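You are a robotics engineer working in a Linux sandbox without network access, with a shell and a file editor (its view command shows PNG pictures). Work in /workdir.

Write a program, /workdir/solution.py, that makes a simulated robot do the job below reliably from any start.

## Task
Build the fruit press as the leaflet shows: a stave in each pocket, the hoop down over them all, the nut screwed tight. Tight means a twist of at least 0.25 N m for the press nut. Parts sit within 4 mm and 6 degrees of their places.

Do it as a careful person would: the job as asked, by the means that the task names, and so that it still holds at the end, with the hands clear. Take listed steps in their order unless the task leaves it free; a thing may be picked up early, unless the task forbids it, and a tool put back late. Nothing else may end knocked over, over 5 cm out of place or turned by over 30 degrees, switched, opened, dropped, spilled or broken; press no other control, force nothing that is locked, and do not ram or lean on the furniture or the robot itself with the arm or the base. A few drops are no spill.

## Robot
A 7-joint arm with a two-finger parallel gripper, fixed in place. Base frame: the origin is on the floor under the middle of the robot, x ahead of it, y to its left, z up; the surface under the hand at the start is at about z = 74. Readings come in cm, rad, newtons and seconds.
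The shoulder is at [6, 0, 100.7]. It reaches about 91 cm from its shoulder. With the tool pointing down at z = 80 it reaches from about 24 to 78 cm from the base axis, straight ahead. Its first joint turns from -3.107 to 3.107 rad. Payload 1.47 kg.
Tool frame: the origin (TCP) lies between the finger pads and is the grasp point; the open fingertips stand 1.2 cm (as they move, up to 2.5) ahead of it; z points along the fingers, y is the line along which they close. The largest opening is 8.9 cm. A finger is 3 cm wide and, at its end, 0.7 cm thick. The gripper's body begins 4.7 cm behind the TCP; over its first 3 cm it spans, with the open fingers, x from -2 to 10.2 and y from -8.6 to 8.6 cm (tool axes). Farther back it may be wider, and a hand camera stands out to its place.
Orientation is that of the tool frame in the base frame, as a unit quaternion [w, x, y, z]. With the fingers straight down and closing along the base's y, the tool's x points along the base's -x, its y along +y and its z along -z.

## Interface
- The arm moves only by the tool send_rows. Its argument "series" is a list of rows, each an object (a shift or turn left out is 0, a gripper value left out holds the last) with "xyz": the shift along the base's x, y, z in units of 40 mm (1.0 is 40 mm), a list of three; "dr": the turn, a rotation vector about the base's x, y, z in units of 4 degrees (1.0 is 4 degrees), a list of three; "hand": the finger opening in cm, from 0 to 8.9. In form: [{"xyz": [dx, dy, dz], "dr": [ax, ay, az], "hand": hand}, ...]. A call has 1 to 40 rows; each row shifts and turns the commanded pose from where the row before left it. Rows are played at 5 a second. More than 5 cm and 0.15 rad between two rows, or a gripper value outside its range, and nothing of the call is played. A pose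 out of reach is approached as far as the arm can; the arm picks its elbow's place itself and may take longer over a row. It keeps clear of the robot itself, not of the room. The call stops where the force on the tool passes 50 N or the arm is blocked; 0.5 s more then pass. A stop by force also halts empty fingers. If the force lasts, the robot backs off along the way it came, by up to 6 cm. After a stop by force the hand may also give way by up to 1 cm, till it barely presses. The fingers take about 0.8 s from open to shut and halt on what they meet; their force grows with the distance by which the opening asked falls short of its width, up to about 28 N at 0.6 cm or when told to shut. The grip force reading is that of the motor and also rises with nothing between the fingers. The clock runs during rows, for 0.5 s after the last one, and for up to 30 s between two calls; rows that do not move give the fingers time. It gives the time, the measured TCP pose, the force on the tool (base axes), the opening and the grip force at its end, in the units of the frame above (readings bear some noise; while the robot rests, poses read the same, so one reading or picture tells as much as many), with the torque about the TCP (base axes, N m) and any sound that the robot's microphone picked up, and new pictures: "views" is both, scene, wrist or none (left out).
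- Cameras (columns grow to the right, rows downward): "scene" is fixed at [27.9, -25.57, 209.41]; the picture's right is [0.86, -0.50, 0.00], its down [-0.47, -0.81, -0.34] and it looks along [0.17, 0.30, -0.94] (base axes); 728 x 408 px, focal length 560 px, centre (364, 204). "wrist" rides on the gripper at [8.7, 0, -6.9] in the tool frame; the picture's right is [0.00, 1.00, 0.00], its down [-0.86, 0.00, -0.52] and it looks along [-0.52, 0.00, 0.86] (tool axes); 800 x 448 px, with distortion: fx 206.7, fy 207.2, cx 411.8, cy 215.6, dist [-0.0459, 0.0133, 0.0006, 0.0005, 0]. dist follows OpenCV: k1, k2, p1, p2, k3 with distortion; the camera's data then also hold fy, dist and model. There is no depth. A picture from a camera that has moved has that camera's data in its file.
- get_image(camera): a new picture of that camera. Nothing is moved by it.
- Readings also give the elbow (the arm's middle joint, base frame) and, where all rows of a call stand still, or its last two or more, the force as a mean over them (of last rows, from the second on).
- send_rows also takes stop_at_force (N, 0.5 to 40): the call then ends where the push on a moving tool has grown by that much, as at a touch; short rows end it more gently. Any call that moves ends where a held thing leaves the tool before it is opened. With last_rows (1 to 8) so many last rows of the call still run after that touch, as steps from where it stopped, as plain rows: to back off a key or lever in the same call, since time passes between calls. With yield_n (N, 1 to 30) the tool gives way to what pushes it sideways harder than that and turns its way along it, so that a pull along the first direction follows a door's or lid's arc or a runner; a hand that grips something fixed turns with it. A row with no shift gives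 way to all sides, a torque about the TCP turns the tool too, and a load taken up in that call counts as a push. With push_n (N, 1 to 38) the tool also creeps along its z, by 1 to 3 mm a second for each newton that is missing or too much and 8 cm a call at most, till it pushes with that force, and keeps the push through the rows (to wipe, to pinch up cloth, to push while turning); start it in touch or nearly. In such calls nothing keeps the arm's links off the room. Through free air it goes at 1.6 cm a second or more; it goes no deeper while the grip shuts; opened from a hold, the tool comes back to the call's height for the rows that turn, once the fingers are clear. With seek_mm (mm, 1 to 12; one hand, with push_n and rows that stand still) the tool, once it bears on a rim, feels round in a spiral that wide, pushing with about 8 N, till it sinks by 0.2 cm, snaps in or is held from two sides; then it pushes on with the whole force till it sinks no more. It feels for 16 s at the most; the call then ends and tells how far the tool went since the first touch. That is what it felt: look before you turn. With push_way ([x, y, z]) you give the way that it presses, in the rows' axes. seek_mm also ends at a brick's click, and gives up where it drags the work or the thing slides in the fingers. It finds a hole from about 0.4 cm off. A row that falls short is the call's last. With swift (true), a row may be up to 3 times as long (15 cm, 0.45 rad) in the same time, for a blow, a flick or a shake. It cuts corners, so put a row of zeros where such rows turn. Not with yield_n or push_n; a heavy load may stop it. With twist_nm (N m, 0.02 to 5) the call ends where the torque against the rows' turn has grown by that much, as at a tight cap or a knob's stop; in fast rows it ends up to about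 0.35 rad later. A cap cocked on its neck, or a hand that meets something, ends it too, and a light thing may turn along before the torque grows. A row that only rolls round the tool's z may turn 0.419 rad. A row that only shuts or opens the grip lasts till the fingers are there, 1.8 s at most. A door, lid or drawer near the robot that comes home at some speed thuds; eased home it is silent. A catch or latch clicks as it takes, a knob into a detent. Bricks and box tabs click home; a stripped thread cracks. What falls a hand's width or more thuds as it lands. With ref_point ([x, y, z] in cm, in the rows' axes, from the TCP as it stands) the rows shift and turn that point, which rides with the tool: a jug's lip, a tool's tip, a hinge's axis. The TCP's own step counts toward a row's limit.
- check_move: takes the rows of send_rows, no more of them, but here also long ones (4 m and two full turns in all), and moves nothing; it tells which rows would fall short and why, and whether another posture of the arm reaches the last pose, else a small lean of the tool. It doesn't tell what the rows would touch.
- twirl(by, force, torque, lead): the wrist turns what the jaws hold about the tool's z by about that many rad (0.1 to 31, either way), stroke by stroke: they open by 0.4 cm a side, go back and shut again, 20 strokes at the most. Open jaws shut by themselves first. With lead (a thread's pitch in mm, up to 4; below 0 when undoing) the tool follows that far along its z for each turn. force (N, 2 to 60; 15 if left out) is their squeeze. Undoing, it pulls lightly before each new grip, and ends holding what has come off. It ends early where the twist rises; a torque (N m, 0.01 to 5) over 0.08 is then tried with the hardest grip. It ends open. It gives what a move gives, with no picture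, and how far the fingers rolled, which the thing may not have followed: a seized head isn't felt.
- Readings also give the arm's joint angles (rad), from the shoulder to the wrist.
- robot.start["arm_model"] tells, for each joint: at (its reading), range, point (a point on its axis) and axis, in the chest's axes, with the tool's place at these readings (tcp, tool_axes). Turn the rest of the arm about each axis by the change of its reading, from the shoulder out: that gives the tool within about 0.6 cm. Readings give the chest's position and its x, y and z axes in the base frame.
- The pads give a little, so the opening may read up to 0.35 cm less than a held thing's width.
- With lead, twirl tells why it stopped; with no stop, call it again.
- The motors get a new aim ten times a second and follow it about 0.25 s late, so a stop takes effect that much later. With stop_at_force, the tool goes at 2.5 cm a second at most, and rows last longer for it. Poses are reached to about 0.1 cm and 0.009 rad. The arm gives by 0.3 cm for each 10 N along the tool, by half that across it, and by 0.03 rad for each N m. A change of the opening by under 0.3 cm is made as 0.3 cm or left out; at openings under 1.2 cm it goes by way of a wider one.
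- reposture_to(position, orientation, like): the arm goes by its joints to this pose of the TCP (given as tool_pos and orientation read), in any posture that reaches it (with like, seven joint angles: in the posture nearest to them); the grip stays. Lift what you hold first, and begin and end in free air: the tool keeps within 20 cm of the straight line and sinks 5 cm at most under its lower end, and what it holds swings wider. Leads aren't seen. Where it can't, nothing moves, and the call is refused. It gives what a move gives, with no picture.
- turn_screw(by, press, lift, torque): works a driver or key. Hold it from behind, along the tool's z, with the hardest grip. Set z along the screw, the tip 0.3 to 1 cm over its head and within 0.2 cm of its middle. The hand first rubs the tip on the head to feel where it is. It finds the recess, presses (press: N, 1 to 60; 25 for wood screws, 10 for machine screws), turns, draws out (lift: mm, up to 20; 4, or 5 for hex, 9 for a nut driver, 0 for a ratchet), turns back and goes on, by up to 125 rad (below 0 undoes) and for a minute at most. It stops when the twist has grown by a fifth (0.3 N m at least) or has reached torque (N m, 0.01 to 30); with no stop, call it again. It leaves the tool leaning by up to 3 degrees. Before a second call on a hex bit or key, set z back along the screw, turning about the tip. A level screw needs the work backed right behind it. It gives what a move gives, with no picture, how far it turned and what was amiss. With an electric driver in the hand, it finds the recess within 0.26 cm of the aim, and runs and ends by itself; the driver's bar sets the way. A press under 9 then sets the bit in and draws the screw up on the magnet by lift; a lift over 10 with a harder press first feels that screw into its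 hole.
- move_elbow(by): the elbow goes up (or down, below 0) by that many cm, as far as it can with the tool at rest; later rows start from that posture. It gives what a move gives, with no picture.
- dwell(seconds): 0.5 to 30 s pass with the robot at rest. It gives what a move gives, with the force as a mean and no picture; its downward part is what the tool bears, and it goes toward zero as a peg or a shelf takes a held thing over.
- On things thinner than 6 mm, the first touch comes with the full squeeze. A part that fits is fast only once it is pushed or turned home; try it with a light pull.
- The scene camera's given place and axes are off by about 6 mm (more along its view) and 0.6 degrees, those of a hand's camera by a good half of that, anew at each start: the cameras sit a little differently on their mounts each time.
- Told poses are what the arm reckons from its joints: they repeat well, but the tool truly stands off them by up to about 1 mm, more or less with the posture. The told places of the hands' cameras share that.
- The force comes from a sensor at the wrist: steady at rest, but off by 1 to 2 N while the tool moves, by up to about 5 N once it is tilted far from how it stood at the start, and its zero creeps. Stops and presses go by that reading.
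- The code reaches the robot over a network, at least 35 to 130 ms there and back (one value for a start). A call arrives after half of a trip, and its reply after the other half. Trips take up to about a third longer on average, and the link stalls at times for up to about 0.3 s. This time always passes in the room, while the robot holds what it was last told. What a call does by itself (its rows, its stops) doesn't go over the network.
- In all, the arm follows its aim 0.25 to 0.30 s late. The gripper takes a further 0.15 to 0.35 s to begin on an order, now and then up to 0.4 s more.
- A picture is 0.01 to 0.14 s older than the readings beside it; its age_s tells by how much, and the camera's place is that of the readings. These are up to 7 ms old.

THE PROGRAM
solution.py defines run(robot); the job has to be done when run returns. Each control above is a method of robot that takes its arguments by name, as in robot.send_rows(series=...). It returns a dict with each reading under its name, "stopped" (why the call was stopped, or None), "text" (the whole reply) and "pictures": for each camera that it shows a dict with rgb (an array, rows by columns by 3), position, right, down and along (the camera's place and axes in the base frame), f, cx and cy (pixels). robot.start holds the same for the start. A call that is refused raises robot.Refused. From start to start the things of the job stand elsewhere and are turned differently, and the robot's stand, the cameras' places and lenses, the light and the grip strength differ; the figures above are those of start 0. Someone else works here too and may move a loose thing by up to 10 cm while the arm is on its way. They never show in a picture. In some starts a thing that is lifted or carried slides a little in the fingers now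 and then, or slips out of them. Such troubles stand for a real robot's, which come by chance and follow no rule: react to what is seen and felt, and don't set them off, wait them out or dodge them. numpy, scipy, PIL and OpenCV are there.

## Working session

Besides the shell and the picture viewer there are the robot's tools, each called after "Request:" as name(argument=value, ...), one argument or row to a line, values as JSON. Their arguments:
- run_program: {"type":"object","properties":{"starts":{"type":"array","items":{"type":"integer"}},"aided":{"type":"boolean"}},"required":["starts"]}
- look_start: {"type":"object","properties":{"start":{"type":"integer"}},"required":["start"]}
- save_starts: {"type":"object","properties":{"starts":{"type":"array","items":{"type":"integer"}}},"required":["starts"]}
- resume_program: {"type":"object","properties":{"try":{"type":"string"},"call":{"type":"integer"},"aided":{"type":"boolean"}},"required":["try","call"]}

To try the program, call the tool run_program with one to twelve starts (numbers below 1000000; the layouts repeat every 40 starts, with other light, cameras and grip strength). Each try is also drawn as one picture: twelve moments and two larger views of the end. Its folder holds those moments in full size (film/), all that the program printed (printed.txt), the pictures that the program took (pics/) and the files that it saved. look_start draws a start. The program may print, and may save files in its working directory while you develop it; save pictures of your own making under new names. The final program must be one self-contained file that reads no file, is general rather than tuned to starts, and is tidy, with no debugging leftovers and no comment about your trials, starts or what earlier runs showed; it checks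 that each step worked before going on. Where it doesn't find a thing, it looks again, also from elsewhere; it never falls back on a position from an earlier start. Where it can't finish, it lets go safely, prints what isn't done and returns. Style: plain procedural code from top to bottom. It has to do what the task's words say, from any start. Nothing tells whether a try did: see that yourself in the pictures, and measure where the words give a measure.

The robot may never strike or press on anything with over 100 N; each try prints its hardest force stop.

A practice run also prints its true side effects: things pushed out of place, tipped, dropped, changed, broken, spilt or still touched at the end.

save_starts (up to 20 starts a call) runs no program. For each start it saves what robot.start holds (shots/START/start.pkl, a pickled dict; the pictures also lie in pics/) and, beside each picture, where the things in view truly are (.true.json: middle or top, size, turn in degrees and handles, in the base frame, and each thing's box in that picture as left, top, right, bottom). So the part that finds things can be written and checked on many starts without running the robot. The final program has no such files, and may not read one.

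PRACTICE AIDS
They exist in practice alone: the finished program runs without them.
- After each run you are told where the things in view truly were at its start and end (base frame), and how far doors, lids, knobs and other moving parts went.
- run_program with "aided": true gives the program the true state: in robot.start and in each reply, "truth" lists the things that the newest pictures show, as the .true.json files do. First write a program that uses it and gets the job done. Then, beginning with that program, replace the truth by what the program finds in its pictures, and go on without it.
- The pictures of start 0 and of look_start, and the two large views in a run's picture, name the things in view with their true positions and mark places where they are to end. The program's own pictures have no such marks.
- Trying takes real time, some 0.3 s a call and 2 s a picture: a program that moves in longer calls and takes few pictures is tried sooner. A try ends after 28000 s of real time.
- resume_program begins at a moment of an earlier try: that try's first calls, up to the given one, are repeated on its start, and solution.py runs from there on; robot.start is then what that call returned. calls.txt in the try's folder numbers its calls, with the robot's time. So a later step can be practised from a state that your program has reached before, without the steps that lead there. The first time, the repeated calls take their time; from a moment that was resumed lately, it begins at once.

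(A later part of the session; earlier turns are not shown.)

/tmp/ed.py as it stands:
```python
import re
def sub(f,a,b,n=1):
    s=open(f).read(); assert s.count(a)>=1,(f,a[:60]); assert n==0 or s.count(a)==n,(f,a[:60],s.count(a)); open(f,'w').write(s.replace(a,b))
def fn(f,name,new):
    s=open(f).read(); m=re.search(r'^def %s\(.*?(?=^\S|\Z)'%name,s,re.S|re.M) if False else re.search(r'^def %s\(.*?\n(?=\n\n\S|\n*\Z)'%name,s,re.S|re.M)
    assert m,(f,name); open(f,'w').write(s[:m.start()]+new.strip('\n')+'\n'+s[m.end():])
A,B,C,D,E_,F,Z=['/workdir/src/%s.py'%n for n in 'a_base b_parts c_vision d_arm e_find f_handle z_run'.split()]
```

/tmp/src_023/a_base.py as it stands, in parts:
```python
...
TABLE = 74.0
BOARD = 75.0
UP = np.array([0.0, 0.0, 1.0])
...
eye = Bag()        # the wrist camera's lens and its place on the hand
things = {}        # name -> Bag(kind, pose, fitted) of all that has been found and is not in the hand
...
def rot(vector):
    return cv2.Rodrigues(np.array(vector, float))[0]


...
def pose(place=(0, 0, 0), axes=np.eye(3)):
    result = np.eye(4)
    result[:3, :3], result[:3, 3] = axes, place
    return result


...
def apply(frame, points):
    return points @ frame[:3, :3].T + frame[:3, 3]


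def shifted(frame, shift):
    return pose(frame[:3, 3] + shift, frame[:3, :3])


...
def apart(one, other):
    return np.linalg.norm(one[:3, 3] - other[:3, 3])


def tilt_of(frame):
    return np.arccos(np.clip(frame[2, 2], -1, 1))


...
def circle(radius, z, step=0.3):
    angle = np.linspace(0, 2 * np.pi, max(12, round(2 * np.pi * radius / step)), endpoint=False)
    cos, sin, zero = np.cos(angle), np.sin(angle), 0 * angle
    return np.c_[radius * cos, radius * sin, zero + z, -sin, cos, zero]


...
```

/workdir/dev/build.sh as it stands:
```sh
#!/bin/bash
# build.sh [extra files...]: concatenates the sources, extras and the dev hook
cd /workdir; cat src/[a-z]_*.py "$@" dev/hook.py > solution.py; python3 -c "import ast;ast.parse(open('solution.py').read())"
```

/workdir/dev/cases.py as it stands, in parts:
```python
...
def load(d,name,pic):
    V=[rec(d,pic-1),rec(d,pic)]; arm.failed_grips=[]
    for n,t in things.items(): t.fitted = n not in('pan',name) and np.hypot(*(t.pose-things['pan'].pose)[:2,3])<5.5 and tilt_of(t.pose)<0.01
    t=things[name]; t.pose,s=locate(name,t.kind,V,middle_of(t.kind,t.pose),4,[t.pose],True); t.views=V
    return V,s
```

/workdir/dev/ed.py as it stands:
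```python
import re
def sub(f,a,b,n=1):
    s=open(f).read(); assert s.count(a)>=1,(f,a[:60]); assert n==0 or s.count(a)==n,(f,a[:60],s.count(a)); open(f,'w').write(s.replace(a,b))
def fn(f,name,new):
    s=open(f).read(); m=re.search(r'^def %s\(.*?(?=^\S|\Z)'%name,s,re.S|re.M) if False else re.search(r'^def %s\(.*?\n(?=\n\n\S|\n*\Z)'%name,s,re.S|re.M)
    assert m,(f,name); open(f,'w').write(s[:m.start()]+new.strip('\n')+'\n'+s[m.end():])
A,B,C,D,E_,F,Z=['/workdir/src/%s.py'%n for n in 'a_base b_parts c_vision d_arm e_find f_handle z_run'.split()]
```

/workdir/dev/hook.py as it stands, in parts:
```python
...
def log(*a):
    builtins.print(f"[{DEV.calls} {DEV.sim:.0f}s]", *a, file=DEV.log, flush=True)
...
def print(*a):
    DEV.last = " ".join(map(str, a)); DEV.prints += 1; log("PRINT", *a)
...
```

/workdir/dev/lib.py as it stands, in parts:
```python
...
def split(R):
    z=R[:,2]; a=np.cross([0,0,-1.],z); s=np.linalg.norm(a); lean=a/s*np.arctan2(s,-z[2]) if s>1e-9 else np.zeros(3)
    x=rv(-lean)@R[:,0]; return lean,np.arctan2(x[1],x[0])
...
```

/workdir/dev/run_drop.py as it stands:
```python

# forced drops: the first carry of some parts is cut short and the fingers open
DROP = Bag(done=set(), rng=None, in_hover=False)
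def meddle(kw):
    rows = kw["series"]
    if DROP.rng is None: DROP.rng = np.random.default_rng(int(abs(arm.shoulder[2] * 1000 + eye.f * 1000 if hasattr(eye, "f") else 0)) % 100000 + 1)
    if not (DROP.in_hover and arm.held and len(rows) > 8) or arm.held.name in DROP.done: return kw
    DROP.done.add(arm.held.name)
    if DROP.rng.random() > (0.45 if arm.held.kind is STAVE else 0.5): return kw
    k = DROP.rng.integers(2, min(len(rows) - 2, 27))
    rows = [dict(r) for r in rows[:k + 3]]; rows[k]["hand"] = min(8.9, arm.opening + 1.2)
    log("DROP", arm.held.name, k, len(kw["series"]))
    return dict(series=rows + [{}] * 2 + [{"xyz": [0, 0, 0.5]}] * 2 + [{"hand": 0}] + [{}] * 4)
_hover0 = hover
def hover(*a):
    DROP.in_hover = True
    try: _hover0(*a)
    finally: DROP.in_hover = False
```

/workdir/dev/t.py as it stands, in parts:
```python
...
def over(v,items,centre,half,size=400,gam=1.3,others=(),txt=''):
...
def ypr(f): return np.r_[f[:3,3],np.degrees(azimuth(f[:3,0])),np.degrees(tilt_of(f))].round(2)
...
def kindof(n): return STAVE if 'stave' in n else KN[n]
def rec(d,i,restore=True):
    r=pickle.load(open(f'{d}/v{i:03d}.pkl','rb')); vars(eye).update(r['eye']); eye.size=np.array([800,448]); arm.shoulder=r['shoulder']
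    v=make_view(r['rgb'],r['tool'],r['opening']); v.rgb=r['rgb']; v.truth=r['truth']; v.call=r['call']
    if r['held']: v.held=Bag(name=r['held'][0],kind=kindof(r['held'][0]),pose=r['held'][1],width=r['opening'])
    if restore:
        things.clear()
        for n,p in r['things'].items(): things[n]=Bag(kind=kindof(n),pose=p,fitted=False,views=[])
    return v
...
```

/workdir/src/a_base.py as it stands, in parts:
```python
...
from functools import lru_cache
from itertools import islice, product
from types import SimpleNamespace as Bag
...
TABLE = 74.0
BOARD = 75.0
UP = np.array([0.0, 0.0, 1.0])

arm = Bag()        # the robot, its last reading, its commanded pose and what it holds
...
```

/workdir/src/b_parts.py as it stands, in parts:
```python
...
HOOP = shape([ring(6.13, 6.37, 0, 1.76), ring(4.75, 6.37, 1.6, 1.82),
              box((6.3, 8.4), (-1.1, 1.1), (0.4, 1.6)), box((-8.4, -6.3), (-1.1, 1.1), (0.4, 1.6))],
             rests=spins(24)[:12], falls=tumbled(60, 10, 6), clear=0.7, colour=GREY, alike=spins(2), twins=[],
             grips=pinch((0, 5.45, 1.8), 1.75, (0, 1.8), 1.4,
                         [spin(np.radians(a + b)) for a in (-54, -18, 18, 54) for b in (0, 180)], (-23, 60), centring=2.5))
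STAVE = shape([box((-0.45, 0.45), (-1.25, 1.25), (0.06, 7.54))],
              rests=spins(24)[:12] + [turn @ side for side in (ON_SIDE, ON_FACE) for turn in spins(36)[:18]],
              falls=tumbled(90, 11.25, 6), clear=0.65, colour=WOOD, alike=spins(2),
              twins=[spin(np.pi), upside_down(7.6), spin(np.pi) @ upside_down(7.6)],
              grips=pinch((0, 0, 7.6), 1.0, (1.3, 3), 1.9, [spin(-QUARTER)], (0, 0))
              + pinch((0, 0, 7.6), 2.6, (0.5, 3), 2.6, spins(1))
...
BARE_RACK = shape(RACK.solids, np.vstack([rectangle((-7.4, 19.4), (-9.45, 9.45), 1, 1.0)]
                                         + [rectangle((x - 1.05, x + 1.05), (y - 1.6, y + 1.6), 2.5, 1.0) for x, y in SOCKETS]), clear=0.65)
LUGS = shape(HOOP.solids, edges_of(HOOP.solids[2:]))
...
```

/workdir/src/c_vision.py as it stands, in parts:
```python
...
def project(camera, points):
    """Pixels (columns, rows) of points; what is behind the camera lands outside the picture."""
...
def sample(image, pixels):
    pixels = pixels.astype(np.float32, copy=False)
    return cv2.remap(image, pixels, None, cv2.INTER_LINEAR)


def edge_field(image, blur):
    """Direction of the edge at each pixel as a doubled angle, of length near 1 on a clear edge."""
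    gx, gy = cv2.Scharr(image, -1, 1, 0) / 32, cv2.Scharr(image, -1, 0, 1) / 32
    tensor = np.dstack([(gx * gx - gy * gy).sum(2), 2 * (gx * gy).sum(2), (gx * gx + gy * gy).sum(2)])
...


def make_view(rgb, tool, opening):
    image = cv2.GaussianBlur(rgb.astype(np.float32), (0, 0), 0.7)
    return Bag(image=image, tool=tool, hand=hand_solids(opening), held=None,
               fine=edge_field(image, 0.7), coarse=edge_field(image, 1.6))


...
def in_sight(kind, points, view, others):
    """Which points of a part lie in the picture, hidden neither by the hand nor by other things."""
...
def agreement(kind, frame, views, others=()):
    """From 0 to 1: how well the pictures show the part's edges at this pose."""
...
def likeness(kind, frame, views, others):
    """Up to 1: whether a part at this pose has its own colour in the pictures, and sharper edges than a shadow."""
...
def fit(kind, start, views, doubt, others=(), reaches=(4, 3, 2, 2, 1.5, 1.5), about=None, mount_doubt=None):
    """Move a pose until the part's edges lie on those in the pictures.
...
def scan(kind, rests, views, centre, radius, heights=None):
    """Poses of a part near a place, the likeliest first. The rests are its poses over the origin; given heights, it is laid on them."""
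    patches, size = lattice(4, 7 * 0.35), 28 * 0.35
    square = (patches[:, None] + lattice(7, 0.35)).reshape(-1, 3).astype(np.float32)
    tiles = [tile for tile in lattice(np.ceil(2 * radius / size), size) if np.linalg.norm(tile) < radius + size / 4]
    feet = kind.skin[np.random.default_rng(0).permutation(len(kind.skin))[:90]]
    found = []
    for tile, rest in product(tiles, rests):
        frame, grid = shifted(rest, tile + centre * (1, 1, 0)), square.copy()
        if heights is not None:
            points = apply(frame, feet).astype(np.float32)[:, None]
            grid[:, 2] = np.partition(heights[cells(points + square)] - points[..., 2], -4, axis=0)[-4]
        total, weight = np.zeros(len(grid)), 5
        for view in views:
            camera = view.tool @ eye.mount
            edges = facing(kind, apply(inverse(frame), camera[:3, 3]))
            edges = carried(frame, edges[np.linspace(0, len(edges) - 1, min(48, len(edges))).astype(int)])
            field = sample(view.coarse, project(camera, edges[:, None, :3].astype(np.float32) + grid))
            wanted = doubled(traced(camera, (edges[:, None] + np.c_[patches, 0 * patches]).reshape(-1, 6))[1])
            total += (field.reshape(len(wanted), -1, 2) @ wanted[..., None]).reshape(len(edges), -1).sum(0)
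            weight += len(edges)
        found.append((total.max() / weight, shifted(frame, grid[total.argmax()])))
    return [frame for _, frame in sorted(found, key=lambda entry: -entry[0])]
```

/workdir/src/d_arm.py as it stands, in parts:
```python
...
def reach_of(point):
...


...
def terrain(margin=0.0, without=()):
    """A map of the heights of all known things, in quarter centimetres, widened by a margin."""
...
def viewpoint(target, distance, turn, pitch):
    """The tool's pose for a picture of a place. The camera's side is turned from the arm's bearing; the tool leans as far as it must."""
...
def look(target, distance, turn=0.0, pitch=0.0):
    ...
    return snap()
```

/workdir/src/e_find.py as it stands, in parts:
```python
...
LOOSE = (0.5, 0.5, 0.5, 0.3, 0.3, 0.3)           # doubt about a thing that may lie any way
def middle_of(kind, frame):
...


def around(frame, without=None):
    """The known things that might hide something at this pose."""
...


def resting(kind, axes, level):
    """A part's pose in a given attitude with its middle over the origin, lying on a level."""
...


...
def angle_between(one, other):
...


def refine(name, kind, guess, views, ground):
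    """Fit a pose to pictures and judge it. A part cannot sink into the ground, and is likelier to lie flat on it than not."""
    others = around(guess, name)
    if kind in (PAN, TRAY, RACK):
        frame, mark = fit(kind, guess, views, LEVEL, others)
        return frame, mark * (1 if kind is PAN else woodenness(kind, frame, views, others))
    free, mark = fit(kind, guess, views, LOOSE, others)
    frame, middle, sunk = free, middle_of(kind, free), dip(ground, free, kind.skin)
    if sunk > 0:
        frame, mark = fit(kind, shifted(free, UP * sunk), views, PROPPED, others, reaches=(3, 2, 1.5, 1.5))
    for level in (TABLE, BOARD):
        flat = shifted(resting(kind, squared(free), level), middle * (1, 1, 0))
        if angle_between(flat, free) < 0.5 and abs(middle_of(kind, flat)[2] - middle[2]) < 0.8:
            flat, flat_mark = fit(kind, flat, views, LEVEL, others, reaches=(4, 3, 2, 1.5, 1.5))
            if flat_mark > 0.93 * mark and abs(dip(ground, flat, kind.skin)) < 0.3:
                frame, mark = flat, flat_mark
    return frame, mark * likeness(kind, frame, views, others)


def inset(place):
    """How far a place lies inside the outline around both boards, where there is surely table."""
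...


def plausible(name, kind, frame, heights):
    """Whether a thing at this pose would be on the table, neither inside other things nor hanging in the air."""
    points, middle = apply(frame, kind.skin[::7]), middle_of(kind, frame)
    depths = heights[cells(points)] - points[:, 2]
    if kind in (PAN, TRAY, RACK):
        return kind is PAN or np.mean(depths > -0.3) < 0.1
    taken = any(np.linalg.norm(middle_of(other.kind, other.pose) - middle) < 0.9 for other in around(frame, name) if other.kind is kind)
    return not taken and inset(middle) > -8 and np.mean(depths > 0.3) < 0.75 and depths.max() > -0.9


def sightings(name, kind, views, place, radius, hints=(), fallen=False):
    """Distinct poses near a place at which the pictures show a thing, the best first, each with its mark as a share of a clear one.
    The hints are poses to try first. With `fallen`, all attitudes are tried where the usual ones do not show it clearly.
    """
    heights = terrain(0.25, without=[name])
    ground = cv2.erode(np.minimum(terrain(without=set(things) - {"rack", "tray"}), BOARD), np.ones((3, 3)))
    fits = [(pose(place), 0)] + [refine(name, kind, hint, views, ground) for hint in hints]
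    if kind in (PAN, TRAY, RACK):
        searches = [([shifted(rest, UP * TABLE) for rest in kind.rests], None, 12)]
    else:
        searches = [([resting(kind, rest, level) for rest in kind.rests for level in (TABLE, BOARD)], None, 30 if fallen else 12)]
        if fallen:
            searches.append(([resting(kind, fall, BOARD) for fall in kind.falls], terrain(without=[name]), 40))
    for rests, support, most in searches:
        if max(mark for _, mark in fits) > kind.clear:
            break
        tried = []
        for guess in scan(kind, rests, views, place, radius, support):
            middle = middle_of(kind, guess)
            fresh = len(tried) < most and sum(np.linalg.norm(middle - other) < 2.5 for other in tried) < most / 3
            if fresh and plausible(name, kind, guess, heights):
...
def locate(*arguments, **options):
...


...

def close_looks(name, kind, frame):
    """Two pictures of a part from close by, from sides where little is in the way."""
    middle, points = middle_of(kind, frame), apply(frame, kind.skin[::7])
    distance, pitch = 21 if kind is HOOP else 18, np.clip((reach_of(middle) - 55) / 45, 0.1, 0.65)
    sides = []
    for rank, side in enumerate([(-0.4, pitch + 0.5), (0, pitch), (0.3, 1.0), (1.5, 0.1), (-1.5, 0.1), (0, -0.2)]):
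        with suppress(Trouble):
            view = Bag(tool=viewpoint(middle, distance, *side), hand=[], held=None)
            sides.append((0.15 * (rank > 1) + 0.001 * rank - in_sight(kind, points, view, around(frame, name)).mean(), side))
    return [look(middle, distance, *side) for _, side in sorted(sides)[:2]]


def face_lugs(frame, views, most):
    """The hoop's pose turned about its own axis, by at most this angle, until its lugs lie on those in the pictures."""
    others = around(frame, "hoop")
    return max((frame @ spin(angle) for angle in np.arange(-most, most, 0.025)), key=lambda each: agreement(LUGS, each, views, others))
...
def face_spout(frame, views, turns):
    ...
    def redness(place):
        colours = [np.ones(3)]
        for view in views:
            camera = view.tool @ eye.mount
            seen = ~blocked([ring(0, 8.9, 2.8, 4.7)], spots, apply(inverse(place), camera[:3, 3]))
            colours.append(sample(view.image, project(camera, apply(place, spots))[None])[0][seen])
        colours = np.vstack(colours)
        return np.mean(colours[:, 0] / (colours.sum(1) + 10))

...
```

```bash
cd /workdir; sed -i 's/for x, y in SOCKETS\]), clear=0.65)/for x, y in SOCKETS]), clear=0.55)/' src/b_parts.py; cat > /tmp/a.py <<'E'
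exec(open('/workdir/dev/t.py').read())
d='runs/023_start50'; ims=[]
V=[rec(d,127),rec(d,128)]; things.pop('stave 4',0)
T=pose((16.77,43.05,75.0),rot(UP*np.radians(42.4)))
ground = cv2.erode(np.minimum(terrain(without=set(things) - {"rack", "tray"}), BOARD), np.ones((3, 3)))
print('true',agreement(STAVE,T,V,around(T)),likeness(STAVE,T,V,around(T)),refine('stave 4',STAVE,T,V,ground)[1])
_r=refine
def refine(*a):
    f,m=_r(*a); print(ypr(a[2]),'->',ypr(f),round(m,2)); return f,m
STAVE.falls=STAVE.falls[:1]
r=sightings('stave 4',STAVE,V,np.array([17.,43,79]),4,fallen=False)
ims+=[over(v,[(STAVE,T)],T[:3,3]+4*UP,7,400,others=around(T)) for v in V]
V=[rec(d,132),rec(d,133)]; things.pop('stave 4',0)
ims+=[over(v,[],(36,32,80),8,400) for v in V]
cv2.imwrite('/tmp/m.png',np.hstack(ims))
E
python3 /tmp/a.py
```

```text
true 0.509669 1 0.6005176
[15.08 41.54 75.3  40.   90.  ] -> [15.1  41.9  76.3  39.57 90.  ] 0.16
[ 21.03  38.62  73.99 135.     0.  ] -> [ 21.02  38.79  74.96 137.42   1.39] 0.12
[15.08 41.89 76.3  40.   90.  ] -> [15.1  41.91 76.3  39.63 90.  ] 0.17
[ 21.03  38.97  74.99 135.     0.  ] -> [ 20.84  38.86  75.31 138.21   3.3 ] 0.19
[ 20.67  38.97  73.99 150.     0.  ] -> [ 20.69  39.14  74.99 146.97   0.01] 0.16
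[15.27 42.27 76.3  30.   90.  ] -> [15.34 42.28 76.3  27.82 90.  ] 0.15
[11.07 45.42 75.3  30.   90.  ] -> [10.74 45.35 76.27 32.88 89.29] 0.09
[ 20.67  39.33  74.99 150.     0.  ] -> [ 20.59  39.17  74.99 138.45   0.  ] 0.19
[12.86 42.12 76.3  50.   90.  ] -> [13.03 42.03 76.3  47.75 90.  ] 0.13
[16.83 43.17 74.99 75.    0.  ] -> [16.85 43.17 74.99 56.32  0.  ] 0.45
[13.33 39.33 73.99 60.    0.  ] -> [13.43 39.47 74.97 56.91  1.34] 0.27
[ 15.19  44.23  74.5  140.    90.  ] -> [  15.32   44.17   75.61 -131.84   89.98] 0.05
```

View /tmp/m.png

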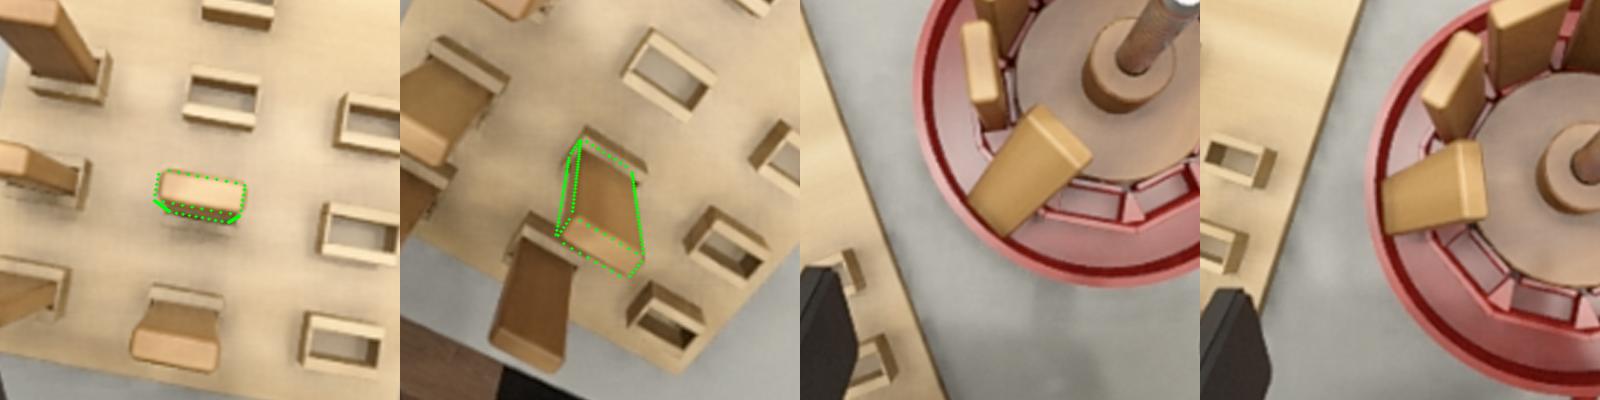

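```bash
cd /workdir; cat dev/replay.sh dev/replay.py; ls dev; grep -c LOCATE runs/02[12]*/log.txt
```

```text
#!/bin/bash
cd /workdir; export OMP_NUM_THREADS=1; rm -f /tmp/c?.png
(python3 dev/replay.py 0 "$@" > /tmp/c0.txt 2>&1 & python3 dev/replay.py 1 "$@" > /tmp/c1.txt 2>&1; wait); cat /tmp/c0.txt /tmp/c1.txt | sed -E 's/ +/ /g; s/\[ /[/g'
python3 -c "
import cv2,numpy as np; cv2.imwrite('/tmp/m.png',np.vstack([cv2.imread('/tmp/c0.png'),cv2.imread('/tmp/c1.png')]))"
# replay.py part runs...: replays the search and the plan after each slip
exec(open('/workdir/dev/t.py').read())
import re
part=int(sys.argv[1]); todo=[]
for d in sys.argv[2:]:
    L=open(d+'/log.txt').read().split('\n'); pic=None; cur=None; pos=None
    for l in L:
        if ' pic ' in l: pic=int(l.split()[-1])
        m=re.search(r'send_rows.*?\[(-?[\d.]+), (-?[\d.]+), [\d.]+\] F',l)
        if m: pos=np.array([float(m.group(1)),float(m.group(2)),BOARD])
        m=re.search(r'PRINT ([a-z]+(?: \d)?): it slipped',l)
        if m: cur=[d,m.group(1),pos]
        if cur and len(cur)==3 and f'LOCATE {cur[1]} 14' in l: cur.append(pic)
        elif cur and len(cur)==4 and f'LOCATE {cur[1]} 4' in l: todo.append(cur+[pic]); cur=None
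ims=[]
for d,name,pos,p1,p2 in todo[part::2]:
    V=[rec(d,p1-1),rec(d,p1)]; kind=kindof(name); arm.failed_grips=[]; t=time.time()
    for n,t_ in things.items(): t_.fitted = n not in('pan',name) and np.hypot(*(t_.pose-things['pan'].pose)[:2,3])<5.5 and tilt_of(t_.pose)<0.01
    fr,s1=locate(name,kind,V,pos,14,fallen=True); mid=middle_of(kind,fr); s2=0
    W=[rec(d,p2-1,False),rec(d,p2,False)]
    if np.linalg.norm(project(W[1].tool@eye.mount,mid)-(eye.cx,eye.cy))<60: V=W; fr,s2=locate(name,kind,V,mid,4,[fr],True); mid=middle_of(kind,fr)
    things[name]=Bag(kind=kind,pose=fr,fitted=False,views=V)
    c=[t_ for t_ in V[1].truth if name.split()[0] in t_['name'] and 'board' not in t_['name']]
    b=min(c,key=lambda t_:np.linalg.norm(mid-t_['centre'])) if c else None
    seat=pose((0,0,3.4 if kind in(STRAINER,PLATE) else 10)) if kind is not STAVE else spin(bearing(mid)+1.57-azimuth(things['pan'].pose[:3,0]))@pose((5.2,0,3.4))
    try:
        r=plan(name,seat); res='NO GRIP' if not r else 'w %.1f p %d %s'%(r[1].width,np.degrees(r[1].pitch),'seat' if r[3] else 'tilt %d'%np.degrees(tilt_of(r[2])))
    except Trouble as e: res='NO GRIP'
    print(d[-7:],name,p1,p2,'%.2f %.2f'%(s1,s2),ypr(fr)[2:].round(1),'r %.1f reach %.0f'%(np.hypot(*(mid-things['pan'].pose[:3,3])[:2]),reach_of(mid)),b and (round(float(np.linalg.norm(mid-b['centre'])),2),b['tilt']),res,'%.0fs'%(time.time()-t),flush=True)
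    ims.append(over(V[1],[(kind,fr)],mid,8,190,others=around(fr,name),txt=f'{d[-7:]} {name}'))
ims+=[ims[0]*0]*(-len(ims)%7)
cv2.imwrite(f'/tmp/c{part}.png',np.vstack([np.hstack(ims[i:i+7]) for i in range(0,len(ims),7)]))
M4.npy
_state.py
ba.py
base.py
build.sh
cal4.npy
calib.py
cam.py
cases.py
cmp.py
ed.py
hook.py
hoopyaw.py
kin.py
lg.sh
lib.py
mot.py
pics.py
rep.py
replay.py
replay.sh
resume.py
run_drag.py
run_drop.py
run_elbow.py
run_nut.py
run_survey.py
sheet0.png
sheet1.png
sheet2.png
sheet3.png
sheet4.png
show.py
show.sh
state.py
t.py
tab.py
tint.pkl
tint.py
v.png
v2.png
runs/021_start12/log.txt:89
runs/021_start24/log.txt:47
runs/021_start27/log.txt:24
runs/021_start32/log.txt:22
runs/021_start36/log.txt:15
runs/021_start4/log.txt:115
runs/022_start0/log.txt:34
runs/022_start14/log.txt:35
runs/022_start2/log.txt:58
runs/022_start33/log.txt:59
runs/022_start34/log.txt:52
runs/022_start9/log.txt:38
```

```bash
cd /workdir; cat > dev/mkbench.py <<'E'
exec(open('/workdir/dev/t.py').read())
import re
cases=[]
for d in sorted(glob.glob('runs/02[12]*')+glob.glob('runs/02[4-9]*')):
    pic=None; seen=[]; lost=set()
    for l in open(d+'/log.txt'):
        if ' pic ' in l: pic=int(l.split()[-1])
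        m=re.search(r'PRINT ([a-z]+(?: \d)?):',l)
        if m: lost.add(m.group(1))
        m=re.search(r'LOCATE ([a-z]+(?: \d)?) (4|14) ',l)
        if m and m.group(1) in lost and m.group(1)!='pan':
            name,rad=m.group(1),int(m.group(2)); v=rec(d,pic); kind=kindof(name)
            if not v.truth: continue
            cam=v.tool@eye.mount; dist=(21 if kind is HOOP else 18) if rad==4 else 27
            tgt=apply(cam,dist*UP)
            c=[np.array(t['centre']) for t in v.truth if name.split()[0] in t['name'] and 'board' not in t['name']]
            c=[x for x in c if all(np.linalg.norm(middle_of(t.kind,t.pose)-x)>1 for n,t in things.items() if n!=name and t.kind is kind) and np.hypot(*(x-tgt)[:2])<rad-0.5]
            if not c: continue
            x=min(c,key=lambda x:np.linalg.norm(x-tgt))
            if any(n==name and r==rad and np.linalg.norm(x-y)<2.5 for n,r,y in seen): continue
            seen.append((name,rad,x)); cases.append((d,pic,name,rad,tgt,x))
S=lambda *a:np.array(a,float)
cases+=[('runs/023_start50',128,'stave 4',4,S(17,43,79),S(16.77,43.05,78.8)),('runs/023_start50',133,'stave 4',4,S(37,31,81),None)]
pickle.dump(cases,open('dev/bench.pkl','wb')); print(len(cases),sum(c[3]==4 for c in cases),sum('stave' in c[2] for c in cases))
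E
python3 dev/mkbench.py; cat > dev/bench.py <<'E'
exec(open('/workdir/dev/t.py').read())
import os
if os.environ.get('X'): exec(open(os.environ['X']).read())
part=int(sys.argv[1]); sel=sys.argv[2] if len(sys.argv)>2 else '4'
cases=[c for c in enumerate(pickle.load(open('dev/bench.pkl','rb'))) if (str(c[1][3])==sel if not sel.startswith('#') else str(c[0]) in sel[1:].split(','))]
for k,(d,pic,name,rad,tgt,x) in cases[part::2]:
    V=[rec(d,pic-1),rec(d,pic)]; things.pop(name,0); kind=kindof(name); t=time.time()
    if x is None: x=np.array([36.8,31.3,80.4])
    r=sightings(name,kind,V,tgt,rad,fallen=True); e=[np.linalg.norm(middle_of(kind,f)-x) for f,_ in r[:3]]
    print(k,d[-7:],name,'ok' if e[0]<(0.7 if rad==4 else 2) else 'BAD','%.2f'%r[0][1],'err %.1f'%e[0],'tilt %.0f'%np.degrees(tilt_of(r[0][0])),'z %.1f'%x[2],'%.0f'%(time.time()-t),flush=True)
E
cat > dev/bench.sh <<'E'
#!/bin/bash
cd /workdir; export OMP_NUM_THREADS=1
(python3 dev/bench.py 0 "$@" > /tmp/c0.txt 2>&1 & python3 dev/bench.py 1 "$@" > /tmp/c1.txt 2>&1; wait); cat /tmp/c0.txt /tmp/c1.txt | sort -n > /tmp/bench.txt
grep -v " ok " /tmp/bench.txt; awk '/ ok /{n++} {t+=$NF} END{print n" of "NR" ok, time "t}' /tmp/bench.txt
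E
chmod +x dev/bench.sh; dev/bench.sh 4
```

```text
169 101 120
8 start12 stave 9 BAD 1.25 err 4.7 tilt 90 z 74.5 2
46 _start4 stave 9 BAD 0.82 err 3.2 tilt 48 z 77.8 10
49 _start4 stave 9 BAD 1.11 err 3.8 tilt 0 z 77.8 2
54 _start4 stave 6 BAD 1.09 err 4.1 tilt 90 z 76.1 3
63 _start4 spacer BAD 0.24 err 4.8 tilt 41 z 84.6 3
71 _start0 stave 3 BAD 1.11 err 0.8 tilt 100 z 77.1 2
149 start34 stave 6 BAD 1.11 err 1.8 tilt 90 z 77.9 2
168 start50 stave 4 BAD 0.62 err 2.0 tilt 5 z 80.4 10
93 of 101 ok, time 347
```

```bash
cd /workdir; cat > dev/benchshow.py <<'E'
exec(open('/workdir/dev/t.py').read())
C_=pickle.load(open('dev/bench.pkl','rb')); ims=[]
for k in map(int,sys.argv[1:]):
    d,pic,name,rad,tgt,x=C_[k]; V=[rec(d,pic-1),rec(d,pic)]; things.pop(name,0); kind=kindof(name)
    if x is None: x=np.array([36.8,31.3,80.4])
    f,s=locate(name,kind,V,tgt,rad,fallen=True)
    ims.append(np.vstack([over(v,[(kind,f),(circle(0.15,0),pose(x))],x,8,220,others=around(f),txt=f'{k} {s:.2f}') for v in V]))
cv2.imwrite('/tmp/m.png',np.hstack(ims))
E
python3 dev/benchshow.py 8 46 49 54 63 71 149
```

```text
(no output)
```

View /tmp/m.png

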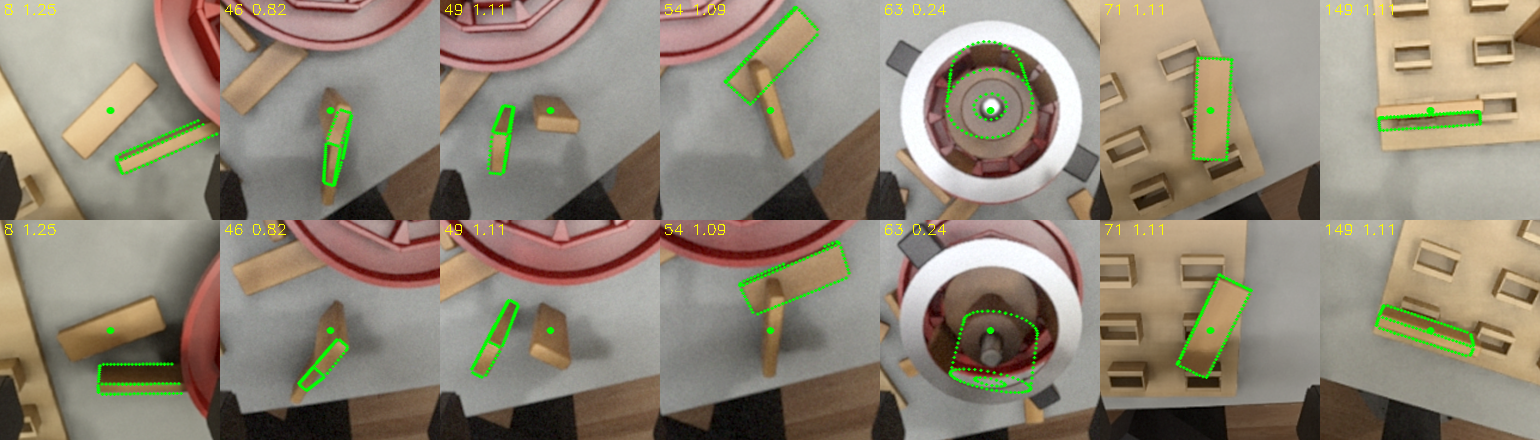

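```bash
cd /workdir; python3 - <<'E'
import re
C=open('src/c_vision.py').read(); E_=open('src/e_find.py').read()
g=lambda s,n: re.search(r'^def %s\(.*?\n(?=\n\n\S|\n*\Z)'%n,s,re.S|re.M).group(0)
r1=g(E_,'refine').replace('fit(kind, guess, views, LOOSE, others)','fit(kind, guess, views, LOOSE, others, reaches=(9, 6, 4, 3, 2, 1.5, 1.5))')
open('/tmp/x1.py','w').write(r1)
mv=g(C,'make_view').replace('edge_field(image, 1.6)','edge_field(image, 2.6)')
open('/tmp/x2.py','w').write(mv)
sc=g(C,'scan').replace('    found = []\n','''    found = []
    tinted = [cv2.GaussianBlur(np.exp(-(np.linalg.norm(-np.diff(np.log(view.image + 8)) - np.float32(kind.colour[:2]), axis=2) / kind.colour[2]) ** 2), (0, 0), 1.5) for view in views]
''').replace('for view in views:\n            camera','for view, tint in zip(views, tinted):\n            camera').replace('            weight += len(edges)\n','''            total += sample(tint, project(camera, apply(frame, 0.7 * feet[:12] + 0.3 * kind.middle).astype(np.float32)[:, None] + grid)).mean(0) * 0.4 * len(edges)
            weight += len(edges)
''')
open('/tmp/x3.py','w').write(sc)
open('/tmp/x4.py','w').write(sc+'\n'+r1)
open('/tmp/x5.py','w').write(sc+'\n'+r1+'\n'+mv)
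E
for x in 1 2 3; do echo X$x; X=/tmp/x$x.py dev/bench.sh 4 | grep -vE "^(8|49|54|63) "; done
```

```text
X1
46 _start4 stave 9 BAD 0.77 err 5.1 tilt 66 z 77.8 11
71 _start0 stave 3 BAD 1.16 err 0.9 tilt 90 z 77.1 2
149 start34 stave 6 BAD 1.11 err 1.8 tilt 90 z 77.9 2
168 start50 stave 4 BAD 0.61 err 2.2 tilt 5 z 80.4 11
93 of 101 ok, time 355
X2
46 _start4 stave 9 BAD 0.82 err 3.2 tilt 48 z 77.8 11
71 _start0 stave 3 BAD 1.11 err 0.8 tilt 100 z 77.1 2
149 start34 stave 6 BAD 1.03 err 1.6 tilt 90 z 77.9 2
168 start50 stave 4 BAD 0.48 err 3.6 tilt 29 z 80.4 11
93 of 101 ok, time 361
X3
Still running in the background as job /tmp/bash_jobs.1000/d10acdb02f14 (pid 8372).
```

```bash
cd /workdir; cat > /tmp/a.py <<'E'
exec(open('/workdir/dev/t.py').read())
C_=pickle.load(open('dev/bench.pkl','rb'))
for k in (46,168,149):
    d,pic,name,rad,tgt,x=C_[k]; V=[rec(d,pic-1),rec(d,pic)]; things.pop(name,0); kind=kindof(name)
    if x is None: x=np.array([36.8,31.3,80.4])
    ground = cv2.erode(np.minimum(terrain(without=set(things) - {"rack", "tray"}), BOARD), np.ones((3, 3)))
    best=[]
    for f in STAVE.falls:
        g=shifted(f,x-middle_of(kind,f)); best.append((agreement(kind,g,V,around(g)),g))
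    best=[fit(kind,g,V,LOOSE,around(g),reaches=(9,6,4,3,2,1.5)) for _,g in sorted(best,key=lambda e:-e[0])[:60]]
    f,m=max(best,key=lambda e:e[1]); print(k,'true',ypr(f),round(m,2),middle_of(kind,f),x,'refine',refine(name,kind,f,V,ground)[1],'plaus',plausible(name,kind,f,terrain(0.25)),'tgt',tgt)
    G=scan(kind,[resting(kind, fall, BOARD) for fall in kind.falls],V,tgt,4,terrain())
    dist=[max(np.linalg.norm(middle_of(kind,g)-middle_of(kind,f)),0) for g in G]; ang=[np.degrees(min(angle_between(g@t,f) for t in [np.eye(4)]+kind.twins)) for g in G]
    print([(i,round(dist[i],1),round(ang[i])) for i in range(len(G)) if ang[i]<16][:10])
E
python3 /tmp/a.py; cat /tmp/bash_jobs.1000/d10acdb02f14/stdout | tail -6
```

```text
46 true [35.58 20.29 73.74 89.92  0.16] 0.56 [35.587 20.288 77.542] [35.7 20.4 77.8] refine 0.4653592086868996 plaus True tgt [35.655 20.394 77.719]
[(74, np.float64(0.3), 0), (96, np.float64(7.2), 11), (136, np.float64(5.9), 11), (282, np.float64(3.9), 11), (310, np.float64(1.5), 11), (344, np.float64(3.6), 11), (611, np.float64(5.7), 11)]
168 true [ 35.37  32.38  77.05 -21.61  29.71] 0.76 [37.099 31.622 80.347] [36.8 31.3 80.4] refine 0.7507557710011801 plaus True tgt [37. 31. 81.]
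[(109, np.float64(1.1), 11), (221, np.float64(0.6), 5)]
149 true [  28.94   41.22   77.57 -133.52   89.79] 0.72 [26.182 43.837 77.588] [26.2 43.8 77.9] refine 0.7130852 plaus True tgt [26.138 43.811 81.22 ]
[(0, np.float64(0.3), 4), (1, np.float64(0.3), 4), (8, np.float64(0.4), 12), (11, np.float64(0.3), 10), (12, np.float64(0.3), 14), (14, np.float64(0.3), 12), (17, np.float64(0.6), 10), (31, np.float64(0.6), 13), (33, np.float64(0.6), 13), (53, np.float64(0.5), 15)]
X3
46 _start4 stave 9 BAD 0.94 err 6.2 tilt 90 z 77.8 12
71 _start0 stave 3 BAD 1.11 err 0.8 tilt 100 z 77.1 2
149 start34 stave 6 BAD 1.04 err 1.6 tilt 90 z 77.9 2
168 start50 stave 4 BAD 0.76 err 2.3 tilt 3 z 80.4 12
93 of 101 ok, time 399
```

```bash
cd /workdir; cat > /tmp/e.py <<'E'
exec(open('/workdir/dev/ed.py').read())
sub(E_,'''    free, mark = fit(kind, guess, views, LOOSE, others)
''','''    free, mark = fit(kind, guess, views, LOOSE, others, reaches=(7, 4, 3, 2, 1.5, 1.5))
    if mark < 0.45 * kind.clear:
        return free, 0
''')
sub(E_,'terrain(without=[name]), 40))','terrain(without=[name]), 240))')
sub(E_,'''    return not taken and inset(middle) > -8 and np.mean(depths > 0.3) < 0.75 and depths.max() > -0.9
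''','''    sunk = np.mean(depths > 0.3)
    return (1 - 0.2 * sunk) * (not taken and inset(middle) > -8 and sunk < 0.75 and depths.max() > -0.9)
''')
sub(E_,'''    """Whether a thing at this pose would be on the table, neither inside other things nor hanging in the air."""''','''    """About 1 where a thing at this pose would be on the table, neither inside other things nor hanging in the air; else 0."""''')
E
python3 /tmp/e.py; cp /tmp/bench.txt /tmp/bench_old.txt; dev/bench.sh 4 | grep -vE "^(8|49|54|63) "; sort -k6 -n /tmp/bench.txt | awk '{for(i=1;i<=NF;i++) if($i=="ok" && $(i+1)<0.95) print}'
```

```text
46 _start4 stave 9 BAD 0.83 err 6.2 tilt 90 z 77.8 18
71 _start0 stave 3 BAD 1.09 err 1.1 tilt 88 z 77.1 2
149 start34 stave 6 BAD 1.05 err 1.8 tilt 90 z 77.9 2
95 of 101 ok, time 470
152 _start9 plate ok 0.92 err 0.1 tilt 8 z 76.6 11
30 start24 spacer ok 0.88 err 0.2 tilt 6 z 84.6 5
167 start50 stave 4 ok 0.87 err 0.4 tilt 6 z 78.8 14
120 start33 stave 5 ok 0.88 err 0.2 tilt 0 z 77.8 17
39 _start4 stave 2 ok 0.90 err 0.1 tilt 0 z 77.8 16
127 start33 stave 3 ok 0.94 err 0.1 tilt 0 z 77.8 18
```

```bash
cd /workdir; cat > /tmp/e.py <<'E'
exec(open('/workdir/dev/ed.py').read())
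sub(E_,'''        searches = [([resting(kind, rest, level) for rest in kind.rests for level in (TABLE, BOARD)], None, 30 if fallen else 12)]
''','''        rests = [resting(kind, rest, level) for rest in kind.rests for level in (TABLE, BOARD, SOCKET_TOP)
                 if level < SOCKET_TOP or (kind is STAVE and tilt_of(rest) > 1)]
        searches = [(rests, None, 45 if fallen else 12)]
''')
sub(A,'BOARD = 75.0\n','BOARD = 75.0\nSOCKET_TOP = 76.5\n')
E
python3 /tmp/e.py; dev/bench.sh "#46,71,149,167,168,120,39"; cat /tmp/bench.txt; dev/build.sh dev/run_drop.py
```

```text
46 _start4 stave 9 BAD 0.83 err 6.2 tilt 90 z 77.8 19
71 _start0 stave 3 BAD 1.09 err 1.1 tilt 88 z 77.1 2
149 start34 stave 6 BAD 1.05 err 1.8 tilt 90 z 77.9 2
4 of 7 ok, time 91
39 _start4 stave 2 ok 0.90 err 0.1 tilt 0 z 77.8 17
46 _start4 stave 9 BAD 0.83 err 6.2 tilt 90 z 77.8 19
71 _start0 stave 3 BAD 1.09 err 1.1 tilt 88 z 77.1 2
120 start33 stave 5 ok 0.88 err 0.2 tilt 0 z 77.8 18
149 start34 stave 6 BAD 1.05 err 1.8 tilt 90 z 77.9 2
167 start50 stave 4 ok 0.87 err 0.4 tilt 6 z 78.8 14
168 start50 stave 4 ok 1.14 err 0.5 tilt 29 z 80.4 19
```

```bash
cd /workdir; cat > /tmp/a.py <<'E'
exec(open('/workdir/dev/t.py').read())
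C_=pickle.load(open('dev/bench.pkl','rb'))
_r=refine
def refine(*a):
    f,m=_r(*a)
    if m>0.55: print('   ',middle_of(STAVE,a[2]).round(1),'->',middle_of(STAVE,f).round(2),ypr(f)[3:],round(m,2),round(float(plausible(a[0],STAVE,f,H)),2))
    return f,m
for k in (71,149):
    d,pic,name,rad,tgt,x=C_[k]; V=[rec(d,pic-1),rec(d,pic)]; things.pop(name,0); kind=kindof(name); H=terrain(0.25)
    print(k,x,[ (v.tool@eye.mount)[:3,3] for v in V],[t['tilt'] for t in V[1].truth if np.allclose(t['centre'],x)])
    sightings(name,kind,V,tgt,rad,fallen=True)
E
python3 /tmp/a.py | awk '!s[$0]++' | cut -c1-170| head -40
```

```text
71 [32.2 24.1 77.1] [array([35.254, 27.43 , 94.713]), array([37.737, 29.488, 93.481])] [90]
    [32.2 23.6 74.5] -> [32.18 23.81 76.04] [-58.54  87.67] 0.74 0.95
    [32.2 23.6 75.5] -> [32.21 23.88 76.6 ] [-81.69  91.42] 0.7 0.97
    [32.2 23.9 77. ] -> [32.2  23.89 76.69] [-82.53  91.58] 0.69 0.98
    [32.2 23.9 77. ] -> [32.18 23.9  76.76] [-89.63  92.46] 0.68 0.99
    [32.2 23.6 74.5] -> [32.18 23.87 76.05] [-12.22  86.21] 0.72 0.95
    [31.9 23.6 75.5] -> [32.14 23.84 76.47] [-95.94  93.67] 0.7 0.97
    [32.2 23.6 75.5] -> [32.19 23.91 76.58] [-93.41  91.46] 0.72 0.97
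    [31.9 23.2 74.5] -> [32.19 23.85 76.31] [-52.87  89.27] 0.66 0.96
149 [26.2 43.8 77.9] [array([ 25.513,  43.28 , 100.473]), array([29.426, 51.018, 97.383])] [90]
    [26.3 44.  77.8] -> [26.29 43.92 77.94] [46.17 91.25] 0.64 1.0
    [25.6 43.3 75.3] -> [25.63 43.36 76.27] [45.81 89.79] 0.72 0.95
    [26.3 44.3 76.3] -> [26.19 44.09 76.3 ] [45.97 90.  ] 0.67 0.96
    [26.  43.6 75.3] -> [25.81 43.81 76.92] [ 38.11 100.55] 0.6 0.98
    [26.  43.6 76.3] -> [25.97 43.67 76.3 ] [55.65 90.  ] 0.58 0.95
    [24.9 42.9 77. ] -> [25.02 42.78 77.2 ] [-125.7    91.94] 0.56 1.0
    [26.  43.6 75.3] -> [25.97 43.7  76.3 ] [55.92 90.  ] 0.55 0.95
```

```bash
cd /workdir; cat > /tmp/e.py <<'E'
exec(open('/workdir/dev/ed.py').read())
fn(E_,'close_looks','''
def close_looks(name, kind, frame):
    """Two pictures of a part from close by, from sides that lie well apart and where little is in the way."""
    middle, points = middle_of(kind, frame), apply(frame, kind.skin[::7])
    distance, pitch = 21 if kind is HOOP else 18, np.clip((reach_of(middle) - 55) / 45, 0.1, 0.65)
    choices = []
    for rank, side in enumerate([(-0.4, pitch + 0.5), (0, pitch), (0.3, 1.0), (1.5, 0.1), (-1.5, 0.1), (0, -0.2)]):
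        with suppress(Trouble):
            view = Bag(tool=viewpoint(middle, distance, *side), hand=[], held=None)
            merit = in_sight(kind, points, view, around(frame, name)).mean() - 0.15 * (rank > 1)
            choices.append(Bag(side=side, camera=view.tool @ eye.mount, merit=merit))
    pair = max(combinations(choices, 2), default=choices,
               key=lambda two: two[0].merit + two[1].merit + 0.08 * min(apart(two[0].camera, two[1].camera), 8))
    return [look(middle, distance, *choice.side) for choice in pair]
''')
sub(A,'from itertools import islice, product','from itertools import combinations, islice, product')
E
python3 /tmp/e.py; dev/build.sh dev/run_drop.py
```

```text
(no output)
```

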